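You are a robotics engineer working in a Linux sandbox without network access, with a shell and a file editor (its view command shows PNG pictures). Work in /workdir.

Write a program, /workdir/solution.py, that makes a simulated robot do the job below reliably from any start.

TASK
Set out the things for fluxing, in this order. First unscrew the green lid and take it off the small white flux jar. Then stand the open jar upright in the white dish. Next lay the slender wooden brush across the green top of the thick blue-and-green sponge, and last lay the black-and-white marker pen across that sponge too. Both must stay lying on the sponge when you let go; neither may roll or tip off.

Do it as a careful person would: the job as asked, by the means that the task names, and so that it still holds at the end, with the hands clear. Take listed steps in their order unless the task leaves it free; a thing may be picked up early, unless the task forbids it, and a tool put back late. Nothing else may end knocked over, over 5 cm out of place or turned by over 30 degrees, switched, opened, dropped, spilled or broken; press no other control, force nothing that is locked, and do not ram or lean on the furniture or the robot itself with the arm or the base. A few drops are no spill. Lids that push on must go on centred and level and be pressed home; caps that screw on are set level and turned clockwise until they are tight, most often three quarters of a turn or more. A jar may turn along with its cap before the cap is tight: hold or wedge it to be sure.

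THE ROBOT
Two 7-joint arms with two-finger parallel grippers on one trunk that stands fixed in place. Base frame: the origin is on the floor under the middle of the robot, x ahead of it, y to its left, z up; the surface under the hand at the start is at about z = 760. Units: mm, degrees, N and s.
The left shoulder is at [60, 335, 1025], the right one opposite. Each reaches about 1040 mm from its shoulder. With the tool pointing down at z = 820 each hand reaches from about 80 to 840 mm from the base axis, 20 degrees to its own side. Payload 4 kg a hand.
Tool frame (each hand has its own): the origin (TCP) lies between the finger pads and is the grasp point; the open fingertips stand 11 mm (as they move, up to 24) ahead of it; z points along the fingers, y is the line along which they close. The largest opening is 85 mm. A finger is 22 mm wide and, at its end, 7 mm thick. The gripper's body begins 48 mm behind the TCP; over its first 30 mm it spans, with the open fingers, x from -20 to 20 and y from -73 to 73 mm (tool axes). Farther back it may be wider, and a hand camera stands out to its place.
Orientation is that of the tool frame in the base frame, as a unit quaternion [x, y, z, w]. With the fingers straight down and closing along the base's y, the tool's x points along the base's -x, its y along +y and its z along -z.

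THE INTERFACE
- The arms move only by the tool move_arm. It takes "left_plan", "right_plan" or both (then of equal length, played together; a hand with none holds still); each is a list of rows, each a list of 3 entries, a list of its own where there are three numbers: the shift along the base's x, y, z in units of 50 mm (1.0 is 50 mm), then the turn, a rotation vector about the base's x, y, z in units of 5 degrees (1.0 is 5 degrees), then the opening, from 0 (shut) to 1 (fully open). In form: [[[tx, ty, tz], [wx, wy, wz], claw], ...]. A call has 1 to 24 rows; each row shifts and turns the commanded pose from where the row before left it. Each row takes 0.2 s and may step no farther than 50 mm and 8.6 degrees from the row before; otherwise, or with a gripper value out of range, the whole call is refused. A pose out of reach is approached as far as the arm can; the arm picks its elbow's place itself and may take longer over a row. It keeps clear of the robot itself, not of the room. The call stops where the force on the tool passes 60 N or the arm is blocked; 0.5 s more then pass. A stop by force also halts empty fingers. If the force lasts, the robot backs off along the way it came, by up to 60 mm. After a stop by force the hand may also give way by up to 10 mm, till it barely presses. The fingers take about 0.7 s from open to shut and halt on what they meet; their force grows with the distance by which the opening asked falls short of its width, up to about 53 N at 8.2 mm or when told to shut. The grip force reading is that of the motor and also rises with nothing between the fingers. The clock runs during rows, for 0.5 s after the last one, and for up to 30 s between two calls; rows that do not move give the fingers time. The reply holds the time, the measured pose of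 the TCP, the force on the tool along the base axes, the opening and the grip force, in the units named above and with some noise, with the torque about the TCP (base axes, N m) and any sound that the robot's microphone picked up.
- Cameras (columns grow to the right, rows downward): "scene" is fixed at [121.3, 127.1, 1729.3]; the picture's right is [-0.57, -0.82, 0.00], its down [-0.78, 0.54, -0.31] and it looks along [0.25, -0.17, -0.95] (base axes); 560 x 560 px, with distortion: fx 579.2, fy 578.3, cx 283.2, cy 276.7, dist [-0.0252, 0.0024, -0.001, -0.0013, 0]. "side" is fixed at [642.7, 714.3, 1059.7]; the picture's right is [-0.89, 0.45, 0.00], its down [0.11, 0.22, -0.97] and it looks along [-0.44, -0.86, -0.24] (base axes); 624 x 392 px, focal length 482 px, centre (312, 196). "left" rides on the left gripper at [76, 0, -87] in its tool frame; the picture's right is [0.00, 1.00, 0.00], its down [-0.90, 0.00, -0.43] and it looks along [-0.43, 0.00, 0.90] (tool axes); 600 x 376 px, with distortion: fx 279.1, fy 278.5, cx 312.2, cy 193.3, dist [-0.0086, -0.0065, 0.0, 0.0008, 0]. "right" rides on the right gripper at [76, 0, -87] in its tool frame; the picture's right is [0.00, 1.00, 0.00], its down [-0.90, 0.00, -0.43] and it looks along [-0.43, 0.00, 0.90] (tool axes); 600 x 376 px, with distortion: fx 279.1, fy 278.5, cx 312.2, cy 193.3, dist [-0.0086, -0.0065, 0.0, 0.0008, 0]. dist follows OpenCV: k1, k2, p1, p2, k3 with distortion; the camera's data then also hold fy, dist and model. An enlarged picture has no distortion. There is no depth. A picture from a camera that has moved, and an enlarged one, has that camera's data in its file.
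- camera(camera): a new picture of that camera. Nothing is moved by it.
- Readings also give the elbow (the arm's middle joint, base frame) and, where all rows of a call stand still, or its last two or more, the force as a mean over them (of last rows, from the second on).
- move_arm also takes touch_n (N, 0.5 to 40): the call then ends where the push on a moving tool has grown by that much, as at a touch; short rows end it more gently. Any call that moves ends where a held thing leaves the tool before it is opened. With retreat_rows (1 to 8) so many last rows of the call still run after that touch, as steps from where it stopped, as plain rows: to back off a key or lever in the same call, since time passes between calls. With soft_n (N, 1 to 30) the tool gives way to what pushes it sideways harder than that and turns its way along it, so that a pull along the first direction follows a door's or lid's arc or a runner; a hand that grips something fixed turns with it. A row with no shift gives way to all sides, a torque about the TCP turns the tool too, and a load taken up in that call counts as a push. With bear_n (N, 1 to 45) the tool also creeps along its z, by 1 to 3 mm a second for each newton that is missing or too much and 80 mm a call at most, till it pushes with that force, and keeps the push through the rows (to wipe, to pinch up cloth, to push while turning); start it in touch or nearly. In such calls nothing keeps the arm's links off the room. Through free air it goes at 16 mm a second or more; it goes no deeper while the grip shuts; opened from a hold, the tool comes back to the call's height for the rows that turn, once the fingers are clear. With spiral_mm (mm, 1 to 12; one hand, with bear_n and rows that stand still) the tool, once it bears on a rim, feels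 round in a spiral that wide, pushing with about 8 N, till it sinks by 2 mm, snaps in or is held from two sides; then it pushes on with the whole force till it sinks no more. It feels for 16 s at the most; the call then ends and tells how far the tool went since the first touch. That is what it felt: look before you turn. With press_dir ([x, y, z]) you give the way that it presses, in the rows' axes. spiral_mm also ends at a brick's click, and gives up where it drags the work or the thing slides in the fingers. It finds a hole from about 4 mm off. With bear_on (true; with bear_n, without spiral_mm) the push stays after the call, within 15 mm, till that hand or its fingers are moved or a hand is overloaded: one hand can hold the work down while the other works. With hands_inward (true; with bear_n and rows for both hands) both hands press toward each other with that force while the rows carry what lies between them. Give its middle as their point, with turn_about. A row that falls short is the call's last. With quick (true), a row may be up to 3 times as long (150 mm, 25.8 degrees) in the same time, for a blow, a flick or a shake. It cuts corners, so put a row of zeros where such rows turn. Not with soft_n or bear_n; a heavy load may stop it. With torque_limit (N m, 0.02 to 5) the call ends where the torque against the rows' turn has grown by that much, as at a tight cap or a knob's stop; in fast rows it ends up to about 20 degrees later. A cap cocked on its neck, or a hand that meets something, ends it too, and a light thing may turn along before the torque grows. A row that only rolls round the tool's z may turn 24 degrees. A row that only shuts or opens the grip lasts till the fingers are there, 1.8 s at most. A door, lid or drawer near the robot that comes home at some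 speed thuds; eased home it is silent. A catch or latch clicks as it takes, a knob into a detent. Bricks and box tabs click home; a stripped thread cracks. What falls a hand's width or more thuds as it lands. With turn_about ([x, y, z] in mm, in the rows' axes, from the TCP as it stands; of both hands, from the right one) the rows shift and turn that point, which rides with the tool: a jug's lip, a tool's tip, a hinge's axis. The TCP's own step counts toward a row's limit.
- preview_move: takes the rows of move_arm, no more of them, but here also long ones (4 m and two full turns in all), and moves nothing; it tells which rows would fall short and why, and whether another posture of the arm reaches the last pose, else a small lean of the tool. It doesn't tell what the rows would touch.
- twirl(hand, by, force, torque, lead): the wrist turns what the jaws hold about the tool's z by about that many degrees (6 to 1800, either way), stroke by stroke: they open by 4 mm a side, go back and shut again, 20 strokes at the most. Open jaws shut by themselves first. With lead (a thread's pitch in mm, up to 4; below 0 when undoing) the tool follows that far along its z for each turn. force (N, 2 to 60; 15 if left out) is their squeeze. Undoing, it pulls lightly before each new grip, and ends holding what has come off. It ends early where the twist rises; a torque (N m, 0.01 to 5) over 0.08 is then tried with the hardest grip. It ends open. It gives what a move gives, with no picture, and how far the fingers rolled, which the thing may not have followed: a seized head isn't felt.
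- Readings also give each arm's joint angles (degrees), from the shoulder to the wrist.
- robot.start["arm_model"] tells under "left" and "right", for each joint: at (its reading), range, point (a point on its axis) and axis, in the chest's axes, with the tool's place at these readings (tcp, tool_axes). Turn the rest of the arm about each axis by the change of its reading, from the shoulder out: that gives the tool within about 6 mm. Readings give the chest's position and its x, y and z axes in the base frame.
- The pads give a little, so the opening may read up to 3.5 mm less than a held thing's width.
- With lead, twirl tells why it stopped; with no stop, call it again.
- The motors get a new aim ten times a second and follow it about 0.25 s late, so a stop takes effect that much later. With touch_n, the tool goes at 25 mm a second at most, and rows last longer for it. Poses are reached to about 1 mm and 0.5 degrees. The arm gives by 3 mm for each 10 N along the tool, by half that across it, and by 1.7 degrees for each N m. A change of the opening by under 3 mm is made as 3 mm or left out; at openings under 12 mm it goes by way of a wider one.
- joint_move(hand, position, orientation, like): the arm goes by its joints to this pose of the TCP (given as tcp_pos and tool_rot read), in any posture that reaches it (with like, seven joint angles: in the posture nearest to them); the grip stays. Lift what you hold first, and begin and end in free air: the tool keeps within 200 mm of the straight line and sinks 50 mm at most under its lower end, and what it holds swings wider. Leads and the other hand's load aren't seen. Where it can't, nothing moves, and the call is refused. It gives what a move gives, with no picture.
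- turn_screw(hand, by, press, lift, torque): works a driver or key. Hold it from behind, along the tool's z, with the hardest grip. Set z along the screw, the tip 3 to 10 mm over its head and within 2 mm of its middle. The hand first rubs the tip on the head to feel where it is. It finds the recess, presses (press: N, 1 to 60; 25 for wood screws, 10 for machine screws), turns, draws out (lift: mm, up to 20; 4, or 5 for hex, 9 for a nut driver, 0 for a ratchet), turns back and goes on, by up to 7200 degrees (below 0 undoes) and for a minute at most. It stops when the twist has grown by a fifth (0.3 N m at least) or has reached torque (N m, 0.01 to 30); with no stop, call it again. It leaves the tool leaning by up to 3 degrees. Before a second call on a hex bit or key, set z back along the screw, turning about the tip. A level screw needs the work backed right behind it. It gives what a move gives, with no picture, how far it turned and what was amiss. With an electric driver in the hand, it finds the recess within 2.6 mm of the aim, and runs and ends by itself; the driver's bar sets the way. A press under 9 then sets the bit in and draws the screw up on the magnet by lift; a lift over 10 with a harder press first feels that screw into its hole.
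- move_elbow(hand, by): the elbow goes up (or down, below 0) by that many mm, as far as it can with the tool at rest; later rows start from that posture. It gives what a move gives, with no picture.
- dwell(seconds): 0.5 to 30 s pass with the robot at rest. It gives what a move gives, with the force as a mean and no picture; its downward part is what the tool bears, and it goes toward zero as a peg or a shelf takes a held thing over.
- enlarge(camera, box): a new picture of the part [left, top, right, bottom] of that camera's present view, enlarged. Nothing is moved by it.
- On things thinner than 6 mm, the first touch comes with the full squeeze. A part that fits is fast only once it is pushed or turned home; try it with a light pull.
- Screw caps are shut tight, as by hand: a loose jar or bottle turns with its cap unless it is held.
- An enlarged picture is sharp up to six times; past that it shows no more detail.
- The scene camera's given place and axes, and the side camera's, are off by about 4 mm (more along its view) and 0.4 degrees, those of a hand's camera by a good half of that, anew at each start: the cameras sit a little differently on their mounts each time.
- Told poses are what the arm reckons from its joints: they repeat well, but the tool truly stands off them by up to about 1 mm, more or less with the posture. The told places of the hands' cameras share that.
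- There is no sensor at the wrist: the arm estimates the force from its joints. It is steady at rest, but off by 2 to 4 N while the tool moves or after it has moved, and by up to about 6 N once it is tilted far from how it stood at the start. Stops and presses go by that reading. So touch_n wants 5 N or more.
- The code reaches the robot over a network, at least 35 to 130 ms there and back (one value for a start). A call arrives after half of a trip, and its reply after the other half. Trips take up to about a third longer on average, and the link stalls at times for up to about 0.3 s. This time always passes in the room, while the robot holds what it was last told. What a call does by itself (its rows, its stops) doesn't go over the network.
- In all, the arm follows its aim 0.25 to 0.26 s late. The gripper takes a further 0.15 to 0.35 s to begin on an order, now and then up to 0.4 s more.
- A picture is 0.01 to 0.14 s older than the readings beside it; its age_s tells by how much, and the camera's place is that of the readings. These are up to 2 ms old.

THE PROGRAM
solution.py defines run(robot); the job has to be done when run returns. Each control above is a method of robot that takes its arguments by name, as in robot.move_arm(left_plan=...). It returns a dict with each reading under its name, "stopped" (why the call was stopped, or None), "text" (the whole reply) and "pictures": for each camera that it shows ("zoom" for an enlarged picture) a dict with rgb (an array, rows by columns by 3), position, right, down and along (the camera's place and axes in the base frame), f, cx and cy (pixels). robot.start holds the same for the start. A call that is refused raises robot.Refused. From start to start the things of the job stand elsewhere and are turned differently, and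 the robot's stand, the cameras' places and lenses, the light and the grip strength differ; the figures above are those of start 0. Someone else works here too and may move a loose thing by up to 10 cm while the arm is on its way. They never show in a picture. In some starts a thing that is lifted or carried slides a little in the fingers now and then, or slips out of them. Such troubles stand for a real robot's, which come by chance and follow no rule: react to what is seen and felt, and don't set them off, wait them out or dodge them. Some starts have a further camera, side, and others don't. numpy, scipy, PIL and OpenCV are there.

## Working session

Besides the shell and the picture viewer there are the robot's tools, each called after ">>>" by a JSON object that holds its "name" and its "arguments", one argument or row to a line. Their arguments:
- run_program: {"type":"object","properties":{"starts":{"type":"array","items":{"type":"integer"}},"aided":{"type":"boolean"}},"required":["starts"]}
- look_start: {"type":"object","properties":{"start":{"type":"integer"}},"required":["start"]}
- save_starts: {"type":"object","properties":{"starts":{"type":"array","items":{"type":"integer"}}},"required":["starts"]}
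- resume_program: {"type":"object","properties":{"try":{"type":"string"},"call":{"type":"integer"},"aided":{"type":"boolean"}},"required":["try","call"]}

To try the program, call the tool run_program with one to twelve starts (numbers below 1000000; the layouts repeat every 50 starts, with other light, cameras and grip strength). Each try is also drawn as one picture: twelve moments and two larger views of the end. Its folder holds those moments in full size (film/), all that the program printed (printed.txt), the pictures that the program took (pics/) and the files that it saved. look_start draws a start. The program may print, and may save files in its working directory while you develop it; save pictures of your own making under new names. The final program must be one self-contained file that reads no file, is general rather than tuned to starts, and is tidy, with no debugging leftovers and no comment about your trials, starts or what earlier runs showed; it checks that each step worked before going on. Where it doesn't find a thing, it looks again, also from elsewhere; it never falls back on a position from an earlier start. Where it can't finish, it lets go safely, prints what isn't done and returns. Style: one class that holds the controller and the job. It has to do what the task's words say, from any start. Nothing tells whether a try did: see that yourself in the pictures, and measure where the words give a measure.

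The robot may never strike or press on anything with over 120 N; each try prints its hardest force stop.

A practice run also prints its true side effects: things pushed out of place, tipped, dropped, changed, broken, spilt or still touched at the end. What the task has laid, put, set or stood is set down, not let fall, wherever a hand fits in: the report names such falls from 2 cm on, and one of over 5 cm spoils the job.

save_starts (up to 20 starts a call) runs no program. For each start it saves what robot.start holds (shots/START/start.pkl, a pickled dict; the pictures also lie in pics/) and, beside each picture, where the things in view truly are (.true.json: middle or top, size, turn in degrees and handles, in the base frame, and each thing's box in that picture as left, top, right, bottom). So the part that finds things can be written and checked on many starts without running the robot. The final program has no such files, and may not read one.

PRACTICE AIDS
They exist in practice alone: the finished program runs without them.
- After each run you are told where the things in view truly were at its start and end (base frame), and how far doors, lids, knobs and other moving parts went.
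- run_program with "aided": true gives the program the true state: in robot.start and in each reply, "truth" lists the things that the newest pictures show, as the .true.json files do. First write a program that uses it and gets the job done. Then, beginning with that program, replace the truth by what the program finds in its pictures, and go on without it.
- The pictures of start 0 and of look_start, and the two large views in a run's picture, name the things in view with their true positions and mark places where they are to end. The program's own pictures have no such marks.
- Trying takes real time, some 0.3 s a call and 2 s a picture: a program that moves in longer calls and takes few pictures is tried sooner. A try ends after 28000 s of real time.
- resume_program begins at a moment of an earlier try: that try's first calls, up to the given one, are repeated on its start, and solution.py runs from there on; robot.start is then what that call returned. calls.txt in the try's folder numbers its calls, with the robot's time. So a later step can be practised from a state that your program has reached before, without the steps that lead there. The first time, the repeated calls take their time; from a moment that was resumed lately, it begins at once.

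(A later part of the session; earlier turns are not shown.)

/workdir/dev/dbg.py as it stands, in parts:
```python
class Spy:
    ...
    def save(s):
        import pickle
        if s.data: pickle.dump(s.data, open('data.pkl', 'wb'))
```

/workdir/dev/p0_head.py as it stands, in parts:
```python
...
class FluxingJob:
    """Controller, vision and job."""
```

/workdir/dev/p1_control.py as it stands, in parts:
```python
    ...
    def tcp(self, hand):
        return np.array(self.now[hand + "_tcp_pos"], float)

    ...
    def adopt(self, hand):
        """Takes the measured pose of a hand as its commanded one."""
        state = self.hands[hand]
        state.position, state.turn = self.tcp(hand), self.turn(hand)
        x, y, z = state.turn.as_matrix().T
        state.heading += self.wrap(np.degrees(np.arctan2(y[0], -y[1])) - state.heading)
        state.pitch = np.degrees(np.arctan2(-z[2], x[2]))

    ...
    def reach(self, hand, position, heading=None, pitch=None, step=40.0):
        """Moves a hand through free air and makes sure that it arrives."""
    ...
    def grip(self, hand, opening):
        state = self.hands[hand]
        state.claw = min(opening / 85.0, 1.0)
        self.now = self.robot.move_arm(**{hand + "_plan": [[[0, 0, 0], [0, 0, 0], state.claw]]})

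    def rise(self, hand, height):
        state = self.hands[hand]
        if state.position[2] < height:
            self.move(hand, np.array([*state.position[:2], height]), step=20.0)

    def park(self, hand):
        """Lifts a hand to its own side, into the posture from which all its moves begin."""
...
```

```bash
cd /workdir; grep -n "move_arm\|camera" runs/011_start0/calls.txt | sed -n '60,66p'; cat > dev/e7.py <<'E'


def run(robot):
    spy = Spy(robot); J = FluxingJob(spy); h = 'left'
    J.hands[h].claw = 0.0
    def jar():
        spy.camera(camera='left'); return spy.truth['jar'][0]
    for x, moving in CASES:
        J.reach(h, np.array([J.tcp(h)[0], 198, 838.5]))
        J.reach(h, np.array([x - moving * 20 + 1.5, 198, 838.5]), step=20)
        rows = [[[moving * 0.3, 0, 0], [0, 0, 0], 0.8]] * 4 + [[[0, 0, 0], [0, 0, 0], 0.8]] * 2
        J.now = spy.move_arm(left_plan=rows); J.hands[h].claw = 0.8; J.adopt(h)
        J.rise(h, 900); c, yaw, tilt = jar()
        print(x, moving, c, yaw, tilt)
        if tilt > 5: break
        J.grip(h, 64); J.reach(h, np.array([c[0] + 1.5, c[1], 900])); J.reach(h, np.array([c[0] + 1.5, c[1], c[2] + 33])); J.grip(h, 0); J.rise(h, 845)
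    J.park(h)
    for c in ('scene', 'left'): spy.camera(camera=c)
    print(spy.truth['jar'][1])
    spy.save()
E
cat > dev/mke.sh <<'E'
cd /workdir; (cat dev/p0_head.py dev/p1_control.py dev/p2_vision.py dev/p3_job.py dev/dbg.py; echo; echo "$2"; cat dev/$1.py) > solution.py; python3 -c "import ast;ast.parse(open('solution.py').read())"
E
sh dev/mke.sh e7 'CASES=[(445,0),(455,0),(462,0),(470,0),(480,0)]'
```

```text
65:65 113.9 s move_arm
66:66 113.9 s camera
67:67 114.7 s move_arm
68:68 117.5 s move_arm
69:69 117.6 s camera
70:70 118.8 s move_arm
71:71 120.2 s move_arm
```

>>> {"name": "resume_program", "arguments": {
  "try": "011_start0",
  "call": 64,
  "aided": true
}}

```text
start 0: the program ran to its end; ended at 123 s after 9 calls; force stops 0; side effects: none; picture: runs/013_start0/film.png
truly, at the start (base frame, mm): flux jar middle [400.0, 200.0, 781.0], turned 90.0 degrees; white weighing dish top [520.0, 200.0, 762.0], turned 90.0 degrees; flux brush middle [509.0, 0.0, 766.0], turned 90.0 degrees; bench sponge middle [352.0, -337.0, 776.0]; marker pen middle [476.0, -182.0, 769.0], turned 109.0 degrees; flux jar lid middle [400.0, 200.0, 800.0], turned 90.0 degrees; weighing dish middle [520.0, 200.0, 770.0], turned 90.0 degrees; inspection stamp middle [675.0, -170.0, 788.0], turned 100.0 degrees; clean filter cassette middle [725.0, -300.0, 766.0], turned 90.0 degrees; potentiometer shaft middle [717.0, 133.0, 780.0], turned to 150.0 degrees (shut 0.0, open 300.0); potentiometer shaft middle [722.0, 148.0, 780.0], turned to 150.0 degrees (shut 0.0, open 300.0); potentiometer shaft middle [733.0, 160.0, 780.0], turned to 150.0 degrees (shut 0.0, open 300.0); wired potentiometer middle [721.0, 132.0, 769.0], turned 165.0 degrees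; wired potentiometer middle [725.0, 147.0, 769.0], turned 158.0 degrees; wired potentiometer middle [736.0, 158.0, 769.0], turned 151.0 degrees; potentiometer shaft middle [748.0, 170.0, 780.0], turned to 150.0 degrees (shut 0.0, open 300.0)
truly, at the end (base frame, mm): flux jar middle [437.0, 198.0, 787.0], turned 85.0 degrees; white weighing dish top [520.0, 200.0, 762.0], turned 90.0 degrees; flux brush middle [509.0, 0.0, 766.0], turned 90.0 degrees; bench sponge middle [352.0, -337.0, 776.0]; marker pen middle [476.0, -182.0, 769.0], turned 109.0 degrees; weighing dish middle [520.0, 200.0, 770.0], turned 90.0 degrees; flux jar lid middle [405.0, 100.0, 766.0], turned 15.0 degrees
truly, parts that move: potentiometer shaft turns from 0 (shut) to 300 (open) degrees: 150 at the start, 150 to 150 on the way, 150 at the end; potentiometer shaft turns from 0 (shut) to 300 (open) degrees: 150 at the start, 150 to 150 on the way, 150 at the end; potentiometer shaft turns from 0 (shut) to 300 (open) degrees: 150 at the start, 150 to 150 on the way, 150 at the end; potentiometer shaft turns from 0 (shut) to 300 (open) degrees: 150 at the start, 150 to 150 on the way, 150 at the end; potentiometer shaft turns from 0 (shut) to 300 (open) degrees: 150 at the start, 150 to 150 on the way, 150 at the end; lead wire turns from 0 (shut) to 100 (open) degrees: -0.1 at the start, -0.1 to -0.1 on the way, -0.1 at the end; lead wire turns from 0 (shut) to 100 (open) degrees: -0.1 at the start, -0.1 to -0.1 on the way, -0.1 at the end; lead wire turns from 0 (shut) to 100 (open) degrees: 0.1 at the start, 0.1 to 0.1 on the way, 0.1 at the end
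445 0 [437.0, 198.0, 787.0] 85.0 22
{'name': 'flux jar', 'centre': [437.0, 198.0, 787.0], 'size': [56.0, 56.0, 43.0], 'yaw': 85.0, 'tilt': 22, 'foot_top_z': [757.0, 818.0]}
```

```bash
cd /workdir/dev; cat p0_head.py p1_control.py
```

```text
"""Open the flux jar, stand it in the dish, and lay the brush and the marker across the sponge.

Lengths are in mm and angles in degrees, in the robot's base frame. A hand's orientation is
given as a heading (the side on which its camera rides) and a pitch (90 points straight down).
A thing's pose is [x, y, z, yaw, tilt], where z is the level that it rests on.
"""
from types import SimpleNamespace

import cv2
import numpy as np
from scipy.ndimage import map_coordinates
from scipy.optimize import minimize
from scipy.spatial.transform import Rotation

BENCH = 760.0
SPONGE_TOP = BENCH + 32.0
SIDE = {"left": 1.0, "right": -1.0}
UP = np.array([0.0, 0.0, 1.0])
PARKED_JOINTS = [-25.0, -8.0, 0.0, 119.0, -14.0, 48.0, 33.0]

# The part by which each thing is recognised: its colour, the colour of the ground in a ring around
# it, and its shape as a stack of rounded rectangles (height, half length, half width, corner radius)
# centred `at` along the thing.
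THINGS = {
    "shut jar": dict(colour="green", ground="bench", ring=(3, 10), at=0.0,
                     stack=[(29, 23.5, 23.5, 23.5), (46, 23.5, 23.5, 23.5)]),
    "open jar": dict(colour="flux", ground="white", ring=(0.5, 2.7), at=0.0, stack=[(43, 18, 18, 18)]),
    "lid": dict(colour="green", ground="bench", ring=(3, 10), at=0.0,
                stack=[(0, 23.5, 23.5, 23.5), (12, 23.5, 23.5, 23.5)]),
    "dish": dict(colour="white", ground="bench", ring=(3, 10), at=0.0, stack=[(1, 71, 48.5, 7), (20, 75, 52.5, 8)]),
    "sponge": dict(colour="green", ground="bench", ring=(3, 10), at=0.0, stack=[(23, 47, 31.3, 6), (32, 47, 31.3, 6)]),
    "brush": dict(colour="wood", ground="either", ring=(3, 10), at=0.0, stack=[(1, 75, 3.2, 1), (12, 75, 3.2, 1)]),
    "marker": dict(colour="white", ground="either", ring=(3, 10), at=-20.5,
                   stack=[(3, 39, 5.8, 1), (9, 39, 8.3, 1), (15, 39, 5.8, 1)]),
}
# Where along it each stick is gripped and rests on the sponge, and its lane from the sponge's middle.
STICKS = {
    "brush": dict(width=6.5, grip=8.0, rest=8.0, lane=20.0),
    "marker": dict(width=17.0, grip=3.0, rest=8.0, lane=-16.0),
}
CELL = 2.5
GRID = np.stack(np.meshgrid(np.arange(130.0, 850.0, CELL), np.arange(-720.0, 620.0, CELL), indexing="ij"), -1)


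class FluxingJob:
    """Controller, vision and job."""


    def __init__(self, robot):
        self.robot = robot
        self.now = robot.start
        self.hands = {}
        for hand in SIDE:
            winding = SIDE[hand] * self.now[hand + "_joint angles"][6]
            self.hands[hand] = SimpleNamespace(heading=-winding, claw=1.0, load=None)
            self.adopt(hand)
        self.views, self.seen = [], {}
        self.mat = self.clutter = None

    # ------------------------------------------------------------------ controller

    @staticmethod
    def unit(heading):
        return np.array([np.cos(np.radians(heading)), np.sin(np.radians(heading)), 0.0])

    @staticmethod
    def wrap(angle, period=360.0):
        return (angle + period / 2) % period - period / 2

    @staticmethod
    def facing(heading, pitch):
        return Rotation.from_euler("ZYZ", [heading, 90.0 + pitch, 180.0], degrees=True)

    def tcp(self, hand):
        return np.array(self.now[hand + "_tcp_pos"], float)

    def turn(self, hand):
        return Rotation.from_quat(self.now[hand + "_tool_rot"])

    def width(self, hand):
        return self.now[hand + "_grip_width"]

    def adopt(self, hand):
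        """Takes the measured pose of a hand as its commanded one."""
        state = self.hands[hand]
        state.position, state.turn = self.tcp(hand), self.turn(hand)
        x, y, z = state.turn.as_matrix().T
        state.heading += self.wrap(np.degrees(np.arctan2(y[0], -y[1])) - state.heading)
        state.pitch = np.degrees(np.arctan2(-z[2], x[2]))

    def plan(self, hand, position, heading, pitch, step, pivot=0.0):
        """Rows that take the point `pivot` mm ahead of the TCP straight to a position."""
        state = self.hands[hand]
        start = state.position + state.turn.apply([0.0, 0.0, pivot])
        lean = (state.turn * self.facing(state.heading, state.pitch).inv()).as_rotvec(degrees=True)
        swing = np.hypot(heading - state.heading, pitch - state.pitch) + np.linalg.norm(lean)
        count = int(np.ceil(max(np.linalg.norm(position - start) / step, swing / 7.0, 1.0)))
        rows, last_position, last_turn = [], state.position, state.turn
        for part in np.arange(1, count + 1) / count:
            turn = Rotation.from_rotvec((1 - part) * lean, degrees=True) * self.facing(
                state.heading + part * (heading - state.heading), state.pitch + part * (pitch - state.pitch))
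            place = start + part * (position - start) - turn.apply([0.0, 0.0, pivot])
            rows.append([((place - last_position) / 50).tolist(),
                         ((turn * last_turn.inv()).as_rotvec(degrees=True) / 5).tolist(), state.claw])
            last_position, last_turn = place, turn
        return rows

    def move(self, hand, position, heading=None, pitch=None, step=40.0, pivot=0.0, **options):
        """Moves a hand in a straight line; False if something stopped it."""
        state = self.hands[hand]
        heading = state.heading if heading is None else heading
        pitch = state.pitch if pitch is None else pitch
        rows = self.plan(hand, position, heading, pitch, step, pivot)
        for first in range(0, len(rows), 24):
            self.now = self.robot.move_arm(**{hand + "_plan": rows[first:first + 24]}, **options)
            if self.now["stopped"]:
                self.adopt(hand)
                if state.load is not None and "left the tool" in self.now["stopped"]:
                    state.load = None
                    raise RuntimeError(f"something slipped out of the {hand} hand")
                return False
        state.heading, state.pitch, state.turn = heading, pitch, self.facing(heading, pitch)
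        state.position = position - state.turn.apply([0.0, 0.0, pivot])
        return True

    def reach(self, hand, position, heading=None, pitch=None, step=40.0):
        """Moves a hand through free air and makes sure that it arrives."""
        state = self.hands[hand]
        heading = state.heading if heading is None else heading
        pitch = state.pitch if pitch is None else pitch
        for _ in range(3):
            if not self.move(hand, position, heading, pitch, step):
                raise RuntimeError(f"the {hand} hand was stopped: {self.now['stopped']}")
            twist = np.degrees((self.turn(hand) * state.turn.inv()).magnitude())
            if np.linalg.norm(self.tcp(hand) - position) < 2.5 and twist < 1.5:
                return
            self.adopt(hand)
        raise RuntimeError(f"the {hand} hand cannot reach {np.round(position)}")

    def feel(self, hand, position, step=3.0, force=6.0):
        """Moves slowly and stops at a touch; True if the hand got all the way."""
        return self.move(hand, position, step=step, touch_n=force)

    def grip(self, hand, opening):
        state = self.hands[hand]
        state.claw = min(opening / 85.0, 1.0)
        self.now = self.robot.move_arm(**{hand + "_plan": [[[0, 0, 0], [0, 0, 0], state.claw]]})

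    def rise(self, hand, height):
        state = self.hands[hand]
        if state.position[2] < height:
            self.move(hand, np.array([*state.position[:2], height]), step=20.0)

    def park(self, hand):
        """Lifts a hand to its own side, into the posture from which all its moves begin."""
        state, place = self.hands[hand], np.array([400.0, SIDE[hand] * 430.0, 1050.0])
        if np.linalg.norm(self.tcp(hand) - place) < 5.0 and abs(state.heading) < 5.0:
            return
        self.rise(hand, BENCH + 160.0)
        try:
            self.now = self.robot.joint_move(hand=hand, position=place.tolist(), like=PARKED_JOINTS,
                                             orientation=self.facing(0.0, 65.0).as_quat().tolist())
            state.heading = 0.0
            self.adopt(hand)
        except self.robot.Refused:
            self.reach(hand, place, 0.0, 65.0)
```

```bash
cd /workdir/dev; cat p2_vision.py
```

```text
    # ------------------------------------------------------------------ vision

    @staticmethod
    def read_colours(picture):
        """Turns a picture into maps (0 to 1) of the colours that matter, judged against the bench mat."""
        image = cv2.GaussianBlur(picture["rgb"].astype(np.float32), (0, 0), 0.7) + 1.0
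        r, g, b = np.moveaxis(image, 2, 0)
        mat = (g > 1.5 * r) & (g < 1.35 * b) & (b < 1.2 * g) & (g > 30)
        level = np.median(g[mat]) if mat.sum() > 500 else np.median(g)
        if mat.sum() > 500:
            b = b * np.median(g[mat] / b[mat]) / 1.105

        def ramp(value, low, high):
            return np.clip((value - low) / (high - low), 0.0, 1.0)

        cool, yellow = (g - r) / (g + 0.1 * level), (g - b) / (g + 0.1 * level)
        green = ramp(yellow - 0.2 * cool, 0.02, 0.13) * ramp(cool, 0.06, 0.16)
        bench = ramp(cool, 0.15, 0.32) * ramp(yellow, -0.15, -0.03) * (1.0 - green)
        white = ramp(np.minimum(r, b) / level, 0.85, 1.6) * ramp(cool, 0.28, 0.16)
        maps = dict(
            green=green, bench=bench, either=green + bench, white=white,
            flux=ramp(cool, 0.0, -0.12) * (1.0 - white),
            wood=ramp((r - b) / level, -0.05, 0.6) * ramp(yellow, 0.12, 0.26),
            black=ramp(cool, 0.32, 0.15) * ramp(np.maximum(r, g) / level, 1.1, 0.6))
        return SimpleNamespace(picture=picture, maps=maps, sums={k: m.cumsum(1, float) for k, m in maps.items()})

    @staticmethod
    def project(view, points):
        """Pixels of points in the base frame."""
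        p = view.picture
        rays = points - p["position"]
        depth = np.maximum(rays @ p["along"], 1.0)
        x, y = np.clip(rays @ p["right"] / depth, -1.5, 1.5), np.clip(rays @ p["down"] / depth, -1.5, 1.5)
        k1, k2, p1, p2, k3 = p.get("dist", np.zeros(5))
        r2 = x * x + y * y
        scale = 1.0 + r2 * (k1 + r2 * (k2 + r2 * k3))
        x, y = (x * scale + 2 * p1 * x * y + p2 * (r2 + 2 * x * x),
                y * scale + 2 * p2 * x * y + p1 * (r2 + 2 * y * y))
        return np.stack([p["cx"] - 0.5 + p["f"] * x, p["cy"] - 0.5 + p.get("fy", p["f"]) * y], -1)

    def plan_view(self, view, colour, height):
        """A colour map as it falls on GRID in a level plane."""
        pixels = self.project(view, np.dstack([GRID, np.full(GRID.shape[:2], height)]))
        return cv2.remap(view.maps[colour].astype(np.float32), pixels.astype(np.float32), None, cv2.INTER_LINEAR)

    @staticmethod
    def solid(stack, at=0.0, aside=0.0, grow=0.0):
        """Corner points of a stack of rounded rectangles, in the thing's own axes."""
        angles = np.radians(np.arange(7.5, 360.0, 15.0))
        ring = np.column_stack([np.cos(angles), np.sin(angles)])
        return np.vstack([np.column_stack([np.sign(ring) * [length - radius, width - radius] + [at, aside]
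                                           + ring * (radius + grow), np.full(len(ring), height)])
                          for height, length, width, radius in stack])

    @staticmethod
    def placed(points, pose):
        """Points of a thing in the base frame."""
        yaw, tilt = np.radians(pose[3:5])
        along = np.array([np.cos(yaw) * np.cos(tilt), np.sin(yaw) * np.cos(tilt), np.sin(tilt)])
        across = np.array([-np.sin(yaw), np.cos(yaw), 0.0])
        up = np.array([-np.cos(yaw) * np.sin(tilt), -np.sin(yaw) * np.sin(tilt), np.cos(tilt)])
        return pose[:3] + points @ np.array([along, across, up])

    def tally(self, view, points, pose, *colours):
        """Area of a solid's silhouette and the amount of each colour in it, summed along its outline."""
        pixels = self.project(view, self.placed(points, pose))
        hull = pixels[cv2.convexHull(pixels.astype(np.float32), returnPoints=False)[:, 0]]
        edges = np.roll(hull, -1, 0) - hull
        pieces = np.ceil(np.linalg.norm(edges, axis=1) / 1.5 + 1e-9).astype(int)
        steps = np.repeat(edges / pieces[:, None], pieces, 0)
        u, v = (hull[0] + steps.cumsum(0) - steps / 2).T
        rise = steps[:, 1] * np.sign(u @ steps[:, 1])
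        seen = rise * ((v > -0.5) & (v < view.picture["rgb"].shape[0] - 0.5))
        return np.array([max(u @ rise, 1e-6)] + [
            map_coordinates(view.sums[c], [v, u - 0.5], order=1, mode="nearest") @ seen for c in colours])

    def share(self, view, points, pose, colour):
        area, amount = self.tally(view, points, pose, colour)
        return amount / area

    def fit(self, view, name, guess, moves=None):
        """Shifts a thing's silhouette from a guess onto its colour; `moves` spans the poses allowed."""
        thing = THINGS[name]
        points = self.solid(thing["stack"], thing["at"])
        if moves is None:
            moves = np.eye(5)[[0, 1] if self.is_round(name) else [0, 1, 3]]

        def misfit(shift):
            area, own, ground = self.tally(view, points, guess + shift @ moves, thing["colour"], thing["ground"])
            return 0.3 * area + 0.7 * ground - 1.3 * own

        shift = np.zeros(len(moves))
        for reach in (4.0, 1.0):
            simplex = np.vstack([shift, shift + reach * np.eye(len(moves))])
            shift = minimize(misfit, shift, method="Nelder-Mead",
                             options=dict(initial_simplex=simplex, xatol=0.1, fatol=np.inf, maxfev=150)).x
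        return self.judge(view, name, guess + shift @ moves)

    def judge(self, view, name, pose):
        """How well a thing shows at a pose: its colour should fill its outline and end there."""
        thing = THINGS[name]
        inner, edge, outer = (self.tally(view, self.solid(thing["stack"], thing["at"], grow=grow), pose,
                                         thing["colour"], thing["ground"]) for grow in (0.0, *thing["ring"]))
        cover, bare = inner[1:] / inner[0]
        spill, clear = (outer - edge)[1:] / max(outer[0] - edge[0], 1e-6)
        return SimpleNamespace(pose=pose, score=cover - spill - 0.5 * bare, bare=bare, clear=clear)

    @staticmethod
    def is_round(name):
        _, length, width, _ = THINGS[name]["stack"][-1]
        return length == width

    def dark_end_first(self, view, name, pose):
        """Turns the pose of the marker or brush so that its yaw points to the cap or the bristles."""
        middle = self.placed(np.array([THINGS[name]["at"], 0.0, 0.0]), pose)
        other = np.array([*(2 * middle - pose[:3]), pose[3] + 180.0, -pose[4]])
        if name == "marker":
            patches = [(1.0, 46, 0, 6), (-0.5, 46, 19, 5), (-0.5, 46, -19, 5)]
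        else:
            patches = [(1.0, 55, 9, 5), (1.0, 55, -9, 5), (-1.0, 55, 25, 5), (-1.0, 55, -25, 5)]

        def darkness(candidate):
            return sum(weight * self.share(view, self.solid([(9, 16, half, 1)], at, aside), candidate, "black")
                       for weight, at, aside, half in patches)

        return max((pose, other), key=darkness)

    def search(self, view, name, level=BENCH):
        """The likeliest places of a thing anywhere in a view, the best first."""
        thing = THINGS[name]
        height, length, width, radius = max(thing["stack"], key=lambda layer: (layer[2], layer[0]))
        plan = self.plan_view(view, thing["colour"], level + height)
        span = np.arange(-36, 37) * CELL
        offsets = np.stack(np.meshgrid(span, span, indexing="ij"), -1)
        yaws = [0.0] if self.is_round(name) else np.arange(0.0, 180.0, 6.0)
        responses = []
        for yaw in yaws:
            local = np.abs(np.dstack([offsets @ self.unit(yaw)[:2], offsets @ self.unit(yaw + 90)[:2]]))
            corner = local - [length - radius, width - radius]
            outside = np.linalg.norm(np.maximum(corner, 0), axis=2) - radius
            body, ring = outside < 1.5, (outside > 6) & (outside < 14)
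            kernel = (body / body.sum() - ring / ring.sum()).astype(np.float32)
            responses.append(cv2.filter2D(plan, -1, kernel, borderType=cv2.BORDER_CONSTANT))
        response, turn = np.max(responses, 0), np.argmax(responses, 0)
        found = []
        while len(found) < 4 and response.max() > 0.2:
            cell = np.unravel_index(response.argmax(), response.shape)
            yaw = yaws[turn[cell]]
            guess = np.array([*(GRID[cell] - thing["at"] * self.unit(yaw)[:2]), level, yaw, 0.0])
            found.append(self.identify(view, name, guess))
            response[np.linalg.norm(GRID - GRID[cell], axis=2) < 45] = 0
        return sorted(found, key=lambda sight: -sight.score)

    def identify(self, view, name, guess):
        """Fits a thing near a guess and finds which way round it lies."""
        sight = self.fit(view, name, guess)
        if name in ("marker", "brush"):
            sight.pose = self.dark_end_first(view, name, sight.pose)
        return sight
```

```bash
cd /workdir/dev; cat p3_job.py; echo ------; cat dbg.py dbg_run.py mk.sh mke.sh; ls; ls ..
```

```text
    # ------------------------------------------------------------------ finding things

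    def look(self, camera):
        return self.read_colours(self.robot.camera(camera=camera)["pictures"][camera])

    def survey(self):
        """Parks both hands, looks over the bench and maps where it is bare."""
        for hand in SIDE:
            self.park(hand)
        self.views, self.seen = [self.look(camera) for camera in ("scene", "left", "right")], {}
        bare = (self.plan_view(self.views[0], "bench", BENCH) > 0.5).astype(np.uint8)
        _, patches, sizes, _ = cv2.connectedComponentsWithStats(cv2.erode(bare, np.ones((3, 3), np.uint8)))
        largest = 1 + sizes[1:, cv2.CC_STAT_AREA].argmax()
        outline = cv2.convexHull(cv2.findNonZero((patches == largest).astype(np.uint8)))
        self.mat = cv2.fillConvexPoly(np.zeros_like(bare), outline, 1)
        self.clutter = cv2.morphologyEx(self.mat & (1 - bare), cv2.MORPH_OPEN, np.ones((2, 2), np.uint8))

    def best(self, views, name, level=BENCH):
        """The pose of the most convincing sight of a thing in some views, or None."""
        sights = [sight for view in views for sight in self.search(view, name, level)
                  if sight.score > 0.38 and sight.score * sight.clear > 0.23]
        return max(sights, key=lambda sight: sight.score * sight.clear).pose if sights else None

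    def where(self, name):
        """The last known pose of a thing; searches for it if there is none."""
        if self.seen.get(name) is None:
            self.seen[name] = self.best(self.views, name)
        if self.seen[name] is None:
            raise RuntimeError(f"the {name} is not to be seen")
        return self.seen[name]

    def spot(self, hand, name):
        """Looks for a thing with a hand's camera, first where it was; returns how far off it was."""
        before, view = self.seen[name], self.look(hand)
        sight = self.fit(view, name, before)
        print("sight", name, round(sight.score, 2), round(sight.bare, 2), round(sight.clear, 2))
        pose = sight.pose if sight.score > 0.3 and sight.bare < 0.15 else self.best([view], name, before[2])
        self.seen[name] = pose
        if pose is None:
            raise RuntimeError(f"the {name} is no longer where it was")
        return np.linalg.norm((pose - before)[:2]) + abs(self.wrap(pose[3] - before[3], 180.0))

    def close_in(self, hand, name, stance, lifts, tolerance=3.0):
        """Brings a hand down to its stance at a thing in stages, looking again at each of them."""
        stage = 0
        for _ in range(len(lifts) + 6):
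            position, heading, pitch = stance(self.where(name))
            if stage == 0:
                self.rise(hand, position[2] + lifts[0] - 1.0)
            self.reach(hand, position + lifts[stage] * UP, heading, pitch, step=40.0 if stage == 0 else 20.0)
            shift = self.spot(hand, name)
            if shift > 20.0:
                stage = 0
            elif stage < len(lifts) - 1:
                stage += 1
            elif shift < tolerance:
                position, heading, pitch = stance(self.seen[name])
                self.reach(hand, position + lifts[stage] * UP, heading, pitch)
                return position
        raise RuntimeError(f"the {name} does not stay in place")

    def handy(self, hand, pose, heading, period=180.0):
        """Of the headings that grip alike, the one that leaves the wrist the most play."""
        outward = np.degrees(np.arctan2(pose[1] - SIDE[hand] * 335.0, pose[0] - 60.0))
        turned = heading + period * np.round((self.hands[hand].heading - heading) / period)
        return turned if abs(turned - outward) < 100.0 else outward + self.wrap(heading - outward, period)

    def local(self, point, pose):
        """A point along and across a thing."""
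        return (point[:3] - pose[:3]) @ np.array([self.unit(pose[3]), self.unit(pose[3] + 90.0)]).T

    # ------------------------------------------------------------------ the jar

    def holder_stance(self, jar, heading):
        return jar[:3] - 11.0 * self.unit(heading) + 19.0 * UP, heading, 23.0

    def holder_heading(self, jar):
        """The heading from which the left hand has the most room to lie low and hold the jar."""
        mapped = self.fit(self.views[0], "shut jar", jar).pose
        clutter = GRID[self.clutter > 0] - mapped[:2]
        clutter = clutter[np.linalg.norm(clutter, axis=1) > 46.0]
        outline = np.array([(0, 42), (20, 52), (40, 60), (65, 64), (65, 20), (85, 30), (105, 20), (125, 20), (145, 20)])
        outline = np.vstack([outline, outline * [1, -1]])

        def room(heading):
            points = outline @ np.array([-self.unit(heading)[:2], self.unit(heading + 90)[:2]])
            return np.linalg.norm(points[:, None] - clutter, axis=2).min()

        for heading in sorted(np.arange(-150.0, -44.0, 5.0), key=lambda h: 0.05 * abs(h + 85) - min(room(h), 10.0)):
            position, _, pitch = self.holder_stance(jar, heading)
            rows = self.plan("left", position + 65.0 * UP, heading, pitch, 40.0) + [[[0, 0, -0.65], [0, 0, 0], 1.0]] * 2
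            if "every row is in reach" in self.robot.preview_move(left_plan=rows[:24])["text"]:
                print("holder", heading, room(heading))
                return heading
        raise RuntimeError("there is no room to hold the jar")

    def bare_spot(self, near, allowed):
        """A spot on the bench with room around it, as near to a point as may be."""
        room = cv2.distanceTransform(self.mat & (1 - self.clutter), cv2.DIST_L2, 5) * CELL
        cost = np.linalg.norm(GRID - near[:2], axis=2) + 8.0 * np.maximum(60.0 - room, 0.0) + 1e4 * ~allowed
        return np.array([*GRID[np.unravel_index(cost.argmin(), cost.shape)], BENCH])

    def open_jar(self):
        self.seen["open jar"] = self.best(self.views, "open jar")
        if self.seen["open jar"] is not None:
            return True
        heading = self.holder_heading(self.where("shut jar"))
        self.grip("left", 67.0)
        position = self.close_in("left", "shut jar", lambda jar: self.holder_stance(jar, heading), (65.0, 48.0))
        if not self.feel("left", position, step=4.0, force=8.0) and self.tcp("left")[2] > position[2] + 2.0:
            raise RuntimeError("the left hand met something on its way down to the jar")
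        if self.spot("left", "shut jar") > 6.0:
            raise RuntimeError("the jar has moved")
        self.grip("left", 0.0)
        if not 51.0 < self.width("left") < 59.0:
            raise RuntimeError("the left hand missed the jar")
        self.spot("left", "shut jar")
        across = self.unit(heading + 90.0)
        self.seen["shut jar"][:3] += across * (across @ (self.tcp("left") - self.seen["shut jar"][:3]))
        jar = self.seen["shut jar"][:3].copy()

        facing = heading + 180.0
        self.grip("right", 54.0)
        self.reach("right", jar + 160.0 * UP + 60.0 * self.unit(heading), facing, 67.0)
        self.move("right", jar + 60.0 * UP, pivot=21.3)
        self.spot("right", "shut jar")
        jar += 0.5 * self.unit(heading) * (self.unit(heading) @ (self.seen["shut jar"][:3] - jar))
        self.unscrew(jar, facing)
        self.set_lid_down(jar, heading)
        return False

    def unscrew(self, jar, facing):
        """Turns the lid anticlockwise, stroke by stroke, until it comes up under a light pull."""
        self.move("right", jar + 52.0 * UP, facing - 32.0, pivot=21.3)
        if not self.move("right", jar + 38.0 * UP, step=3.0, pivot=21.3, touch_n=8.0):
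            raise RuntimeError("the right hand met something on its way down to the lid")
        for stroke in range(10):
            centre = jar + (38.0 + min(0.7 * stroke, 2.8)) * UP
            if stroke:
                self.grip("right", 54.0)
                self.move("right", centre, facing - 32.0, pivot=21.3)
            self.grip("right", 0.0)
            if not 43.0 < self.width("right") < 50.0:
                raise RuntimeError("the right hand missed the lid")
            if not self.move("right", centre + 0.7 * UP, facing + 32.0, pivot=21.3):
                raise RuntimeError("the lid is stuck")
            if stroke >= 4:
                height = self.tcp("right")[2]
                self.move("right", centre + 5.7 * UP, step=1.5, pivot=21.3)
                print("pull", stroke, self.tcp("right")[2] - height)
                if self.tcp("right")[2] - height > 3.5 and self.move("right", centre + 17.0 * UP, step=2.0, pivot=21.3, touch_n=8.0):
                    self.hands["right"].load = 24.0
                    return
                self.move("right", centre + 0.7 * UP, step=3.0, pivot=21.3)
        raise RuntimeError("the lid does not come off")

    def set_lid_down(self, jar, heading):
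        away = self.unit(heading)
        spot = self.bare_spot(jar + 100.0 * away, (GRID - jar[:2]) @ away[:2] > 80.0)
        if not (self.move("right", spot + 54.0 * UP, heading + 180.0, step=20.0, pivot=21.3)
                and self.move("right", spot + 22.0 * UP, step=15.0, pivot=21.3)):
            raise RuntimeError("the lid did not get to the bench")
        self.move("right", spot + 2.0 * UP, step=3.0, pivot=21.3, touch_n=6.0)
        self.release("right")
        self.release("left")

    def release(self, hand):
        self.grip(hand, max(self.width(hand) + 12.0, 15.0))
        self.hands[hand].load = None

    def stand_jar(self):
        hand = "left"
        jar, dish = self.where("open jar"), self.where("dish")
        print("jar in dish", self.local(jar, dish))
        if all(abs(self.local(jar, dish)) < [40.0, 20.0]):
            return True
        self.grip(hand, 64.0)
        position = self.close_in(hand, "open jar", lambda jar: (jar[:3] + 54.0 * UP, 0.0, 90.0), (80.0, 18.0))
        self.feel(hand, position)
        self.grip(hand, 0.0)
        if not 37.0 < self.width(hand) < 47.0:
            raise RuntimeError("the hand missed the jar")
        self.hands[hand].load = 54.0
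        self.look(hand)
        position = self.close_in(hand, "dish", lambda dish: (dish[:3] + 56.0 * UP, 0.0, 90.0), (28.0,), 5.0)
        self.feel(hand, position - 3.0 * UP)
        self.spot(hand, "dish")
        self.release(hand)
        self.rise(hand, BENCH + 130.0)
        self.look(hand)
        return False

    # ------------------------------------------------------------------ the brush and the marker

    def on_sponge(self, name):
        """The place of a stick along the sponge if a view shows it lying there, else None."""
        for view in self.views:
            sponge = self.fit(view, "sponge", self.where("sponge"))
            if sponge.score < 0.3:
                continue
            for sight in self.search(view, name, SPONGE_TOP):
                place = self.local(self.placed(np.array([STICKS[name]["grip"], 0.0, 0.0]), sight.pose), sponge.pose)
                if all(abs(place) < 60):
                    print("on sponge", name, place.round(1), round(sight.score, 2), round(sponge.score, 2))
                if sight.score > 0.4 and all(abs(place) < [38.0, 22.0]):
                    return place[0]
        return None

    def lay(self, name):
        hand, stick = "right", STICKS[name]
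        if self.on_sponge(name) is not None:
            return True
        other = "marker" if name == "brush" else "brush"
        taken = self.on_sponge(other)
        sponge = self.where("sponge")
        if taken is None:
            lane = -20.0 * np.sign(self.local(self.where(other), sponge)[0])
        else:
            lane = taken / 2 - 26.0 * np.sign(taken)
        offset = lane * self.unit(sponge[3])

        def at_stick(pose):
            return self.placed(np.array([stick["grip"], 0.0, 27.0]), pose), self.handy(hand, pose, pose[3]), 90.0

        self.grip(hand, stick["width"] + 22.0)
        position = self.close_in(hand, name, at_stick, (100.0, 22.0))
        self.feel(hand, position)
        self.grip(hand, 0.0)
        if not stick["width"] - 4.5 < self.width(hand) < stick["width"] + 2.5:
            raise RuntimeError(f"the hand missed the {name}")
        self.hands[hand].load = 27.0
        self.look(hand)
        forward = np.cos(np.radians(self.seen[name][3] - self.hands[hand].heading))
        self.rise(hand, position[2] + 48.0)
        self.look(hand)

        def at_sponge(pose):
            heading = self.handy(hand, pose, pose[3] + 90.0)
            aside = self.unit(pose[3]) * np.sign(self.unit(pose[3]) @ offset) * abs(lane)
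            return pose[:3] + aside + forward * (stick["grip"] - stick["rest"]) * self.unit(heading) + 59.0 * UP, heading, 90.0

        position = self.close_in(hand, "sponge", at_sponge, (16.0,), 4.0)
        self.feel(hand, position - 1.0 * UP, step=2.0)
        self.spot(hand, "sponge")
        self.release(hand)
        self.look(hand)
        self.rise(hand, BENCH + 150.0)
        self.look(hand)
        return False

    def let_go(self):
        for hand in ("right", "left"):
            state = self.hands[hand]
            if state.position[2] > 1000: continue
            self.look(hand)
            if state.load is not None and self.width(hand) > 2.0:
                spot = self.bare_spot(self.tcp(hand), self.mat > 0)
                self.move(hand, np.array([*spot[:2], state.position[2]]))
                self.feel(hand, spot + (state.load - 2.0) * UP)
            self.release(hand)

    def run(self):
        steps = [self.open_jar, self.stand_jar, lambda: self.lay("brush"), lambda: self.lay("marker")]
        for _ in range(12):
            try:
                self.survey()
                if all(step() for step in steps):
                    print("All done.")
                    return
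            except (RuntimeError, self.robot.Refused) as trouble:
                print("Setback:", trouble)
                self.let_go()
------


class Spy:
    NAMES = {'flux jar': 'jar', 'flux jar lid': 'lid', 'weighing dish': 'dish', 'flux brush': 'brush', 'marker pen': 'marker', 'bench sponge': 'sponge'}

    def __init__(s, robot):
        s.r = robot; s.start = robot.start; s.Refused = robot.Refused; s.n = 0; s.truth = {}; s.shown = {}; s.log = open('log.txt', 'w'); s.data = []
        s.note(robot.start)

    def say(s, *a):
        s.log.write(' '.join(map(str, a)) + '\n'); s.log.flush()

    def note(s, rep):
        for k in rep.get('truth') or []:
            if k['name'] in s.NAMES:
                n = s.NAMES[k['name']]; v = (k['centre'], k.get('yaw'), k.get('tilt'))
                o = s.shown.get(n)
                if o is None or np.abs(np.array(o[0]) - v[0]).max() > 1 or abs((o[1] or 0) - (v[1] or 0)) > 1 or o[2] != v[2]: s.say('      TRUE', n, *v); s.shown[n] = v
                s.truth[n] = (v, k)

    def __getattr__(s, name):
        def call(**kw):
            import sys
            s.n += 1
            f = sys._getframe(1); st = []
            while f and len(st) < 4 and f.f_code.co_name != 'run': st.append(f.f_code.co_name); f = f.f_back
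            try: rep = getattr(s.r, name)(**kw)
            except s.Refused as e:
                s.say(s.n, name, 'REFUSED', e); raise
            h = kw.get('hand') or ('left' if 'left_plan' in kw else 'right')
            if name == 'preview_move': s.say(s.n, 'preview', rep['text'][:300])
            elif 'left_tcp_pos' in rep:
                s.last = rep
                s.say(s.n, '<'.join(st), h[0].upper(), 't', rep['t'], rep[h + '_tcp_pos'], 'F', rep[h + '_ft_force'], 'w', rep[h + '_grip_width'], 'J', [round(j) for j in rep[h + '_joint angles'][3:]], ('STOP ' + str(rep['stopped'])) if rep['stopped'] else '', rep.get('sound') or '')
            else: s.say(s.n, '<'.join(st), name, kw)
            s.note(rep)
            if name == 'camera' and rep.get('truth'):
                p = dict(rep['pictures'][kw['camera']])
                s.data.append(dict(tag='c%d' % s.n, cam=kw['camera'], pic=p, truth={v[1]['name']: v[1] for v in s.truth.values()}, read={k: v for k, v in getattr(s, 'last', s.start).items() if k.startswith(('left', 'right'))}))
            return rep
        return call

    def save(s):
        import pickle
        if s.data: pickle.dump(s.data, open('data.pkl', 'wb'))


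def run(robot):
    import traceback
    spy = Spy(robot); J = FluxingJob(spy)
    for fn in ('spot', 'where'):
        def wrap(fn=fn, orig=getattr(J, fn)):
            def f(*a, **k):
                name = [x for x in a if x in THINGS][0]; old = J.seen.get(name)
                r = orig(*a, **k)
                if fn == 'spot' or old is None: spy.say('      SEEN', name, np.round(J.seen[name], 1).tolist() if J.seen.get(name) is not None else None)
                return r
            return f
        setattr(J, fn, wrap())
    import builtins
    globals()['print'] = lambda *a: (builtins.print(*a) if str(a[0])[0].isupper() else None, spy.say('  PRINT', *a))
    try: J.run()
    except Exception: print(traceback.format_exc()[-700:])
    spy.save()
cd /workdir; cat dev/p0_head.py dev/p1_control.py dev/p2_vision.py dev/p3_job.py dev/dbg.py dev/dbg_run.py > solution.py; python3 -c "import ast;ast.parse(open('solution.py').read())"
cd /workdir; (cat dev/p0_head.py dev/p1_control.py dev/p2_vision.py dev/p3_job.py dev/dbg.py; echo; echo "$2"; cat dev/$1.py) > solution.py; python3 -c "import ast;ast.parse(open('solution.py').read())"
R.pkl
base.py
data.py
dbg.py
dbg_run.py
e1.py
e2.py
e3.py
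e4.py
e5.py
e6.py
e7.py
lg.sh
mk.sh
mke.sh
mont.py
p0_head.py
p1_control.py
p2_vision.py
p3_job.py
sm.py
t1.py
t2.py
t3.py
t4.py
tab2.py
viz.py
dev
pics
runs
shots
solution.py
start0
tab.py
```

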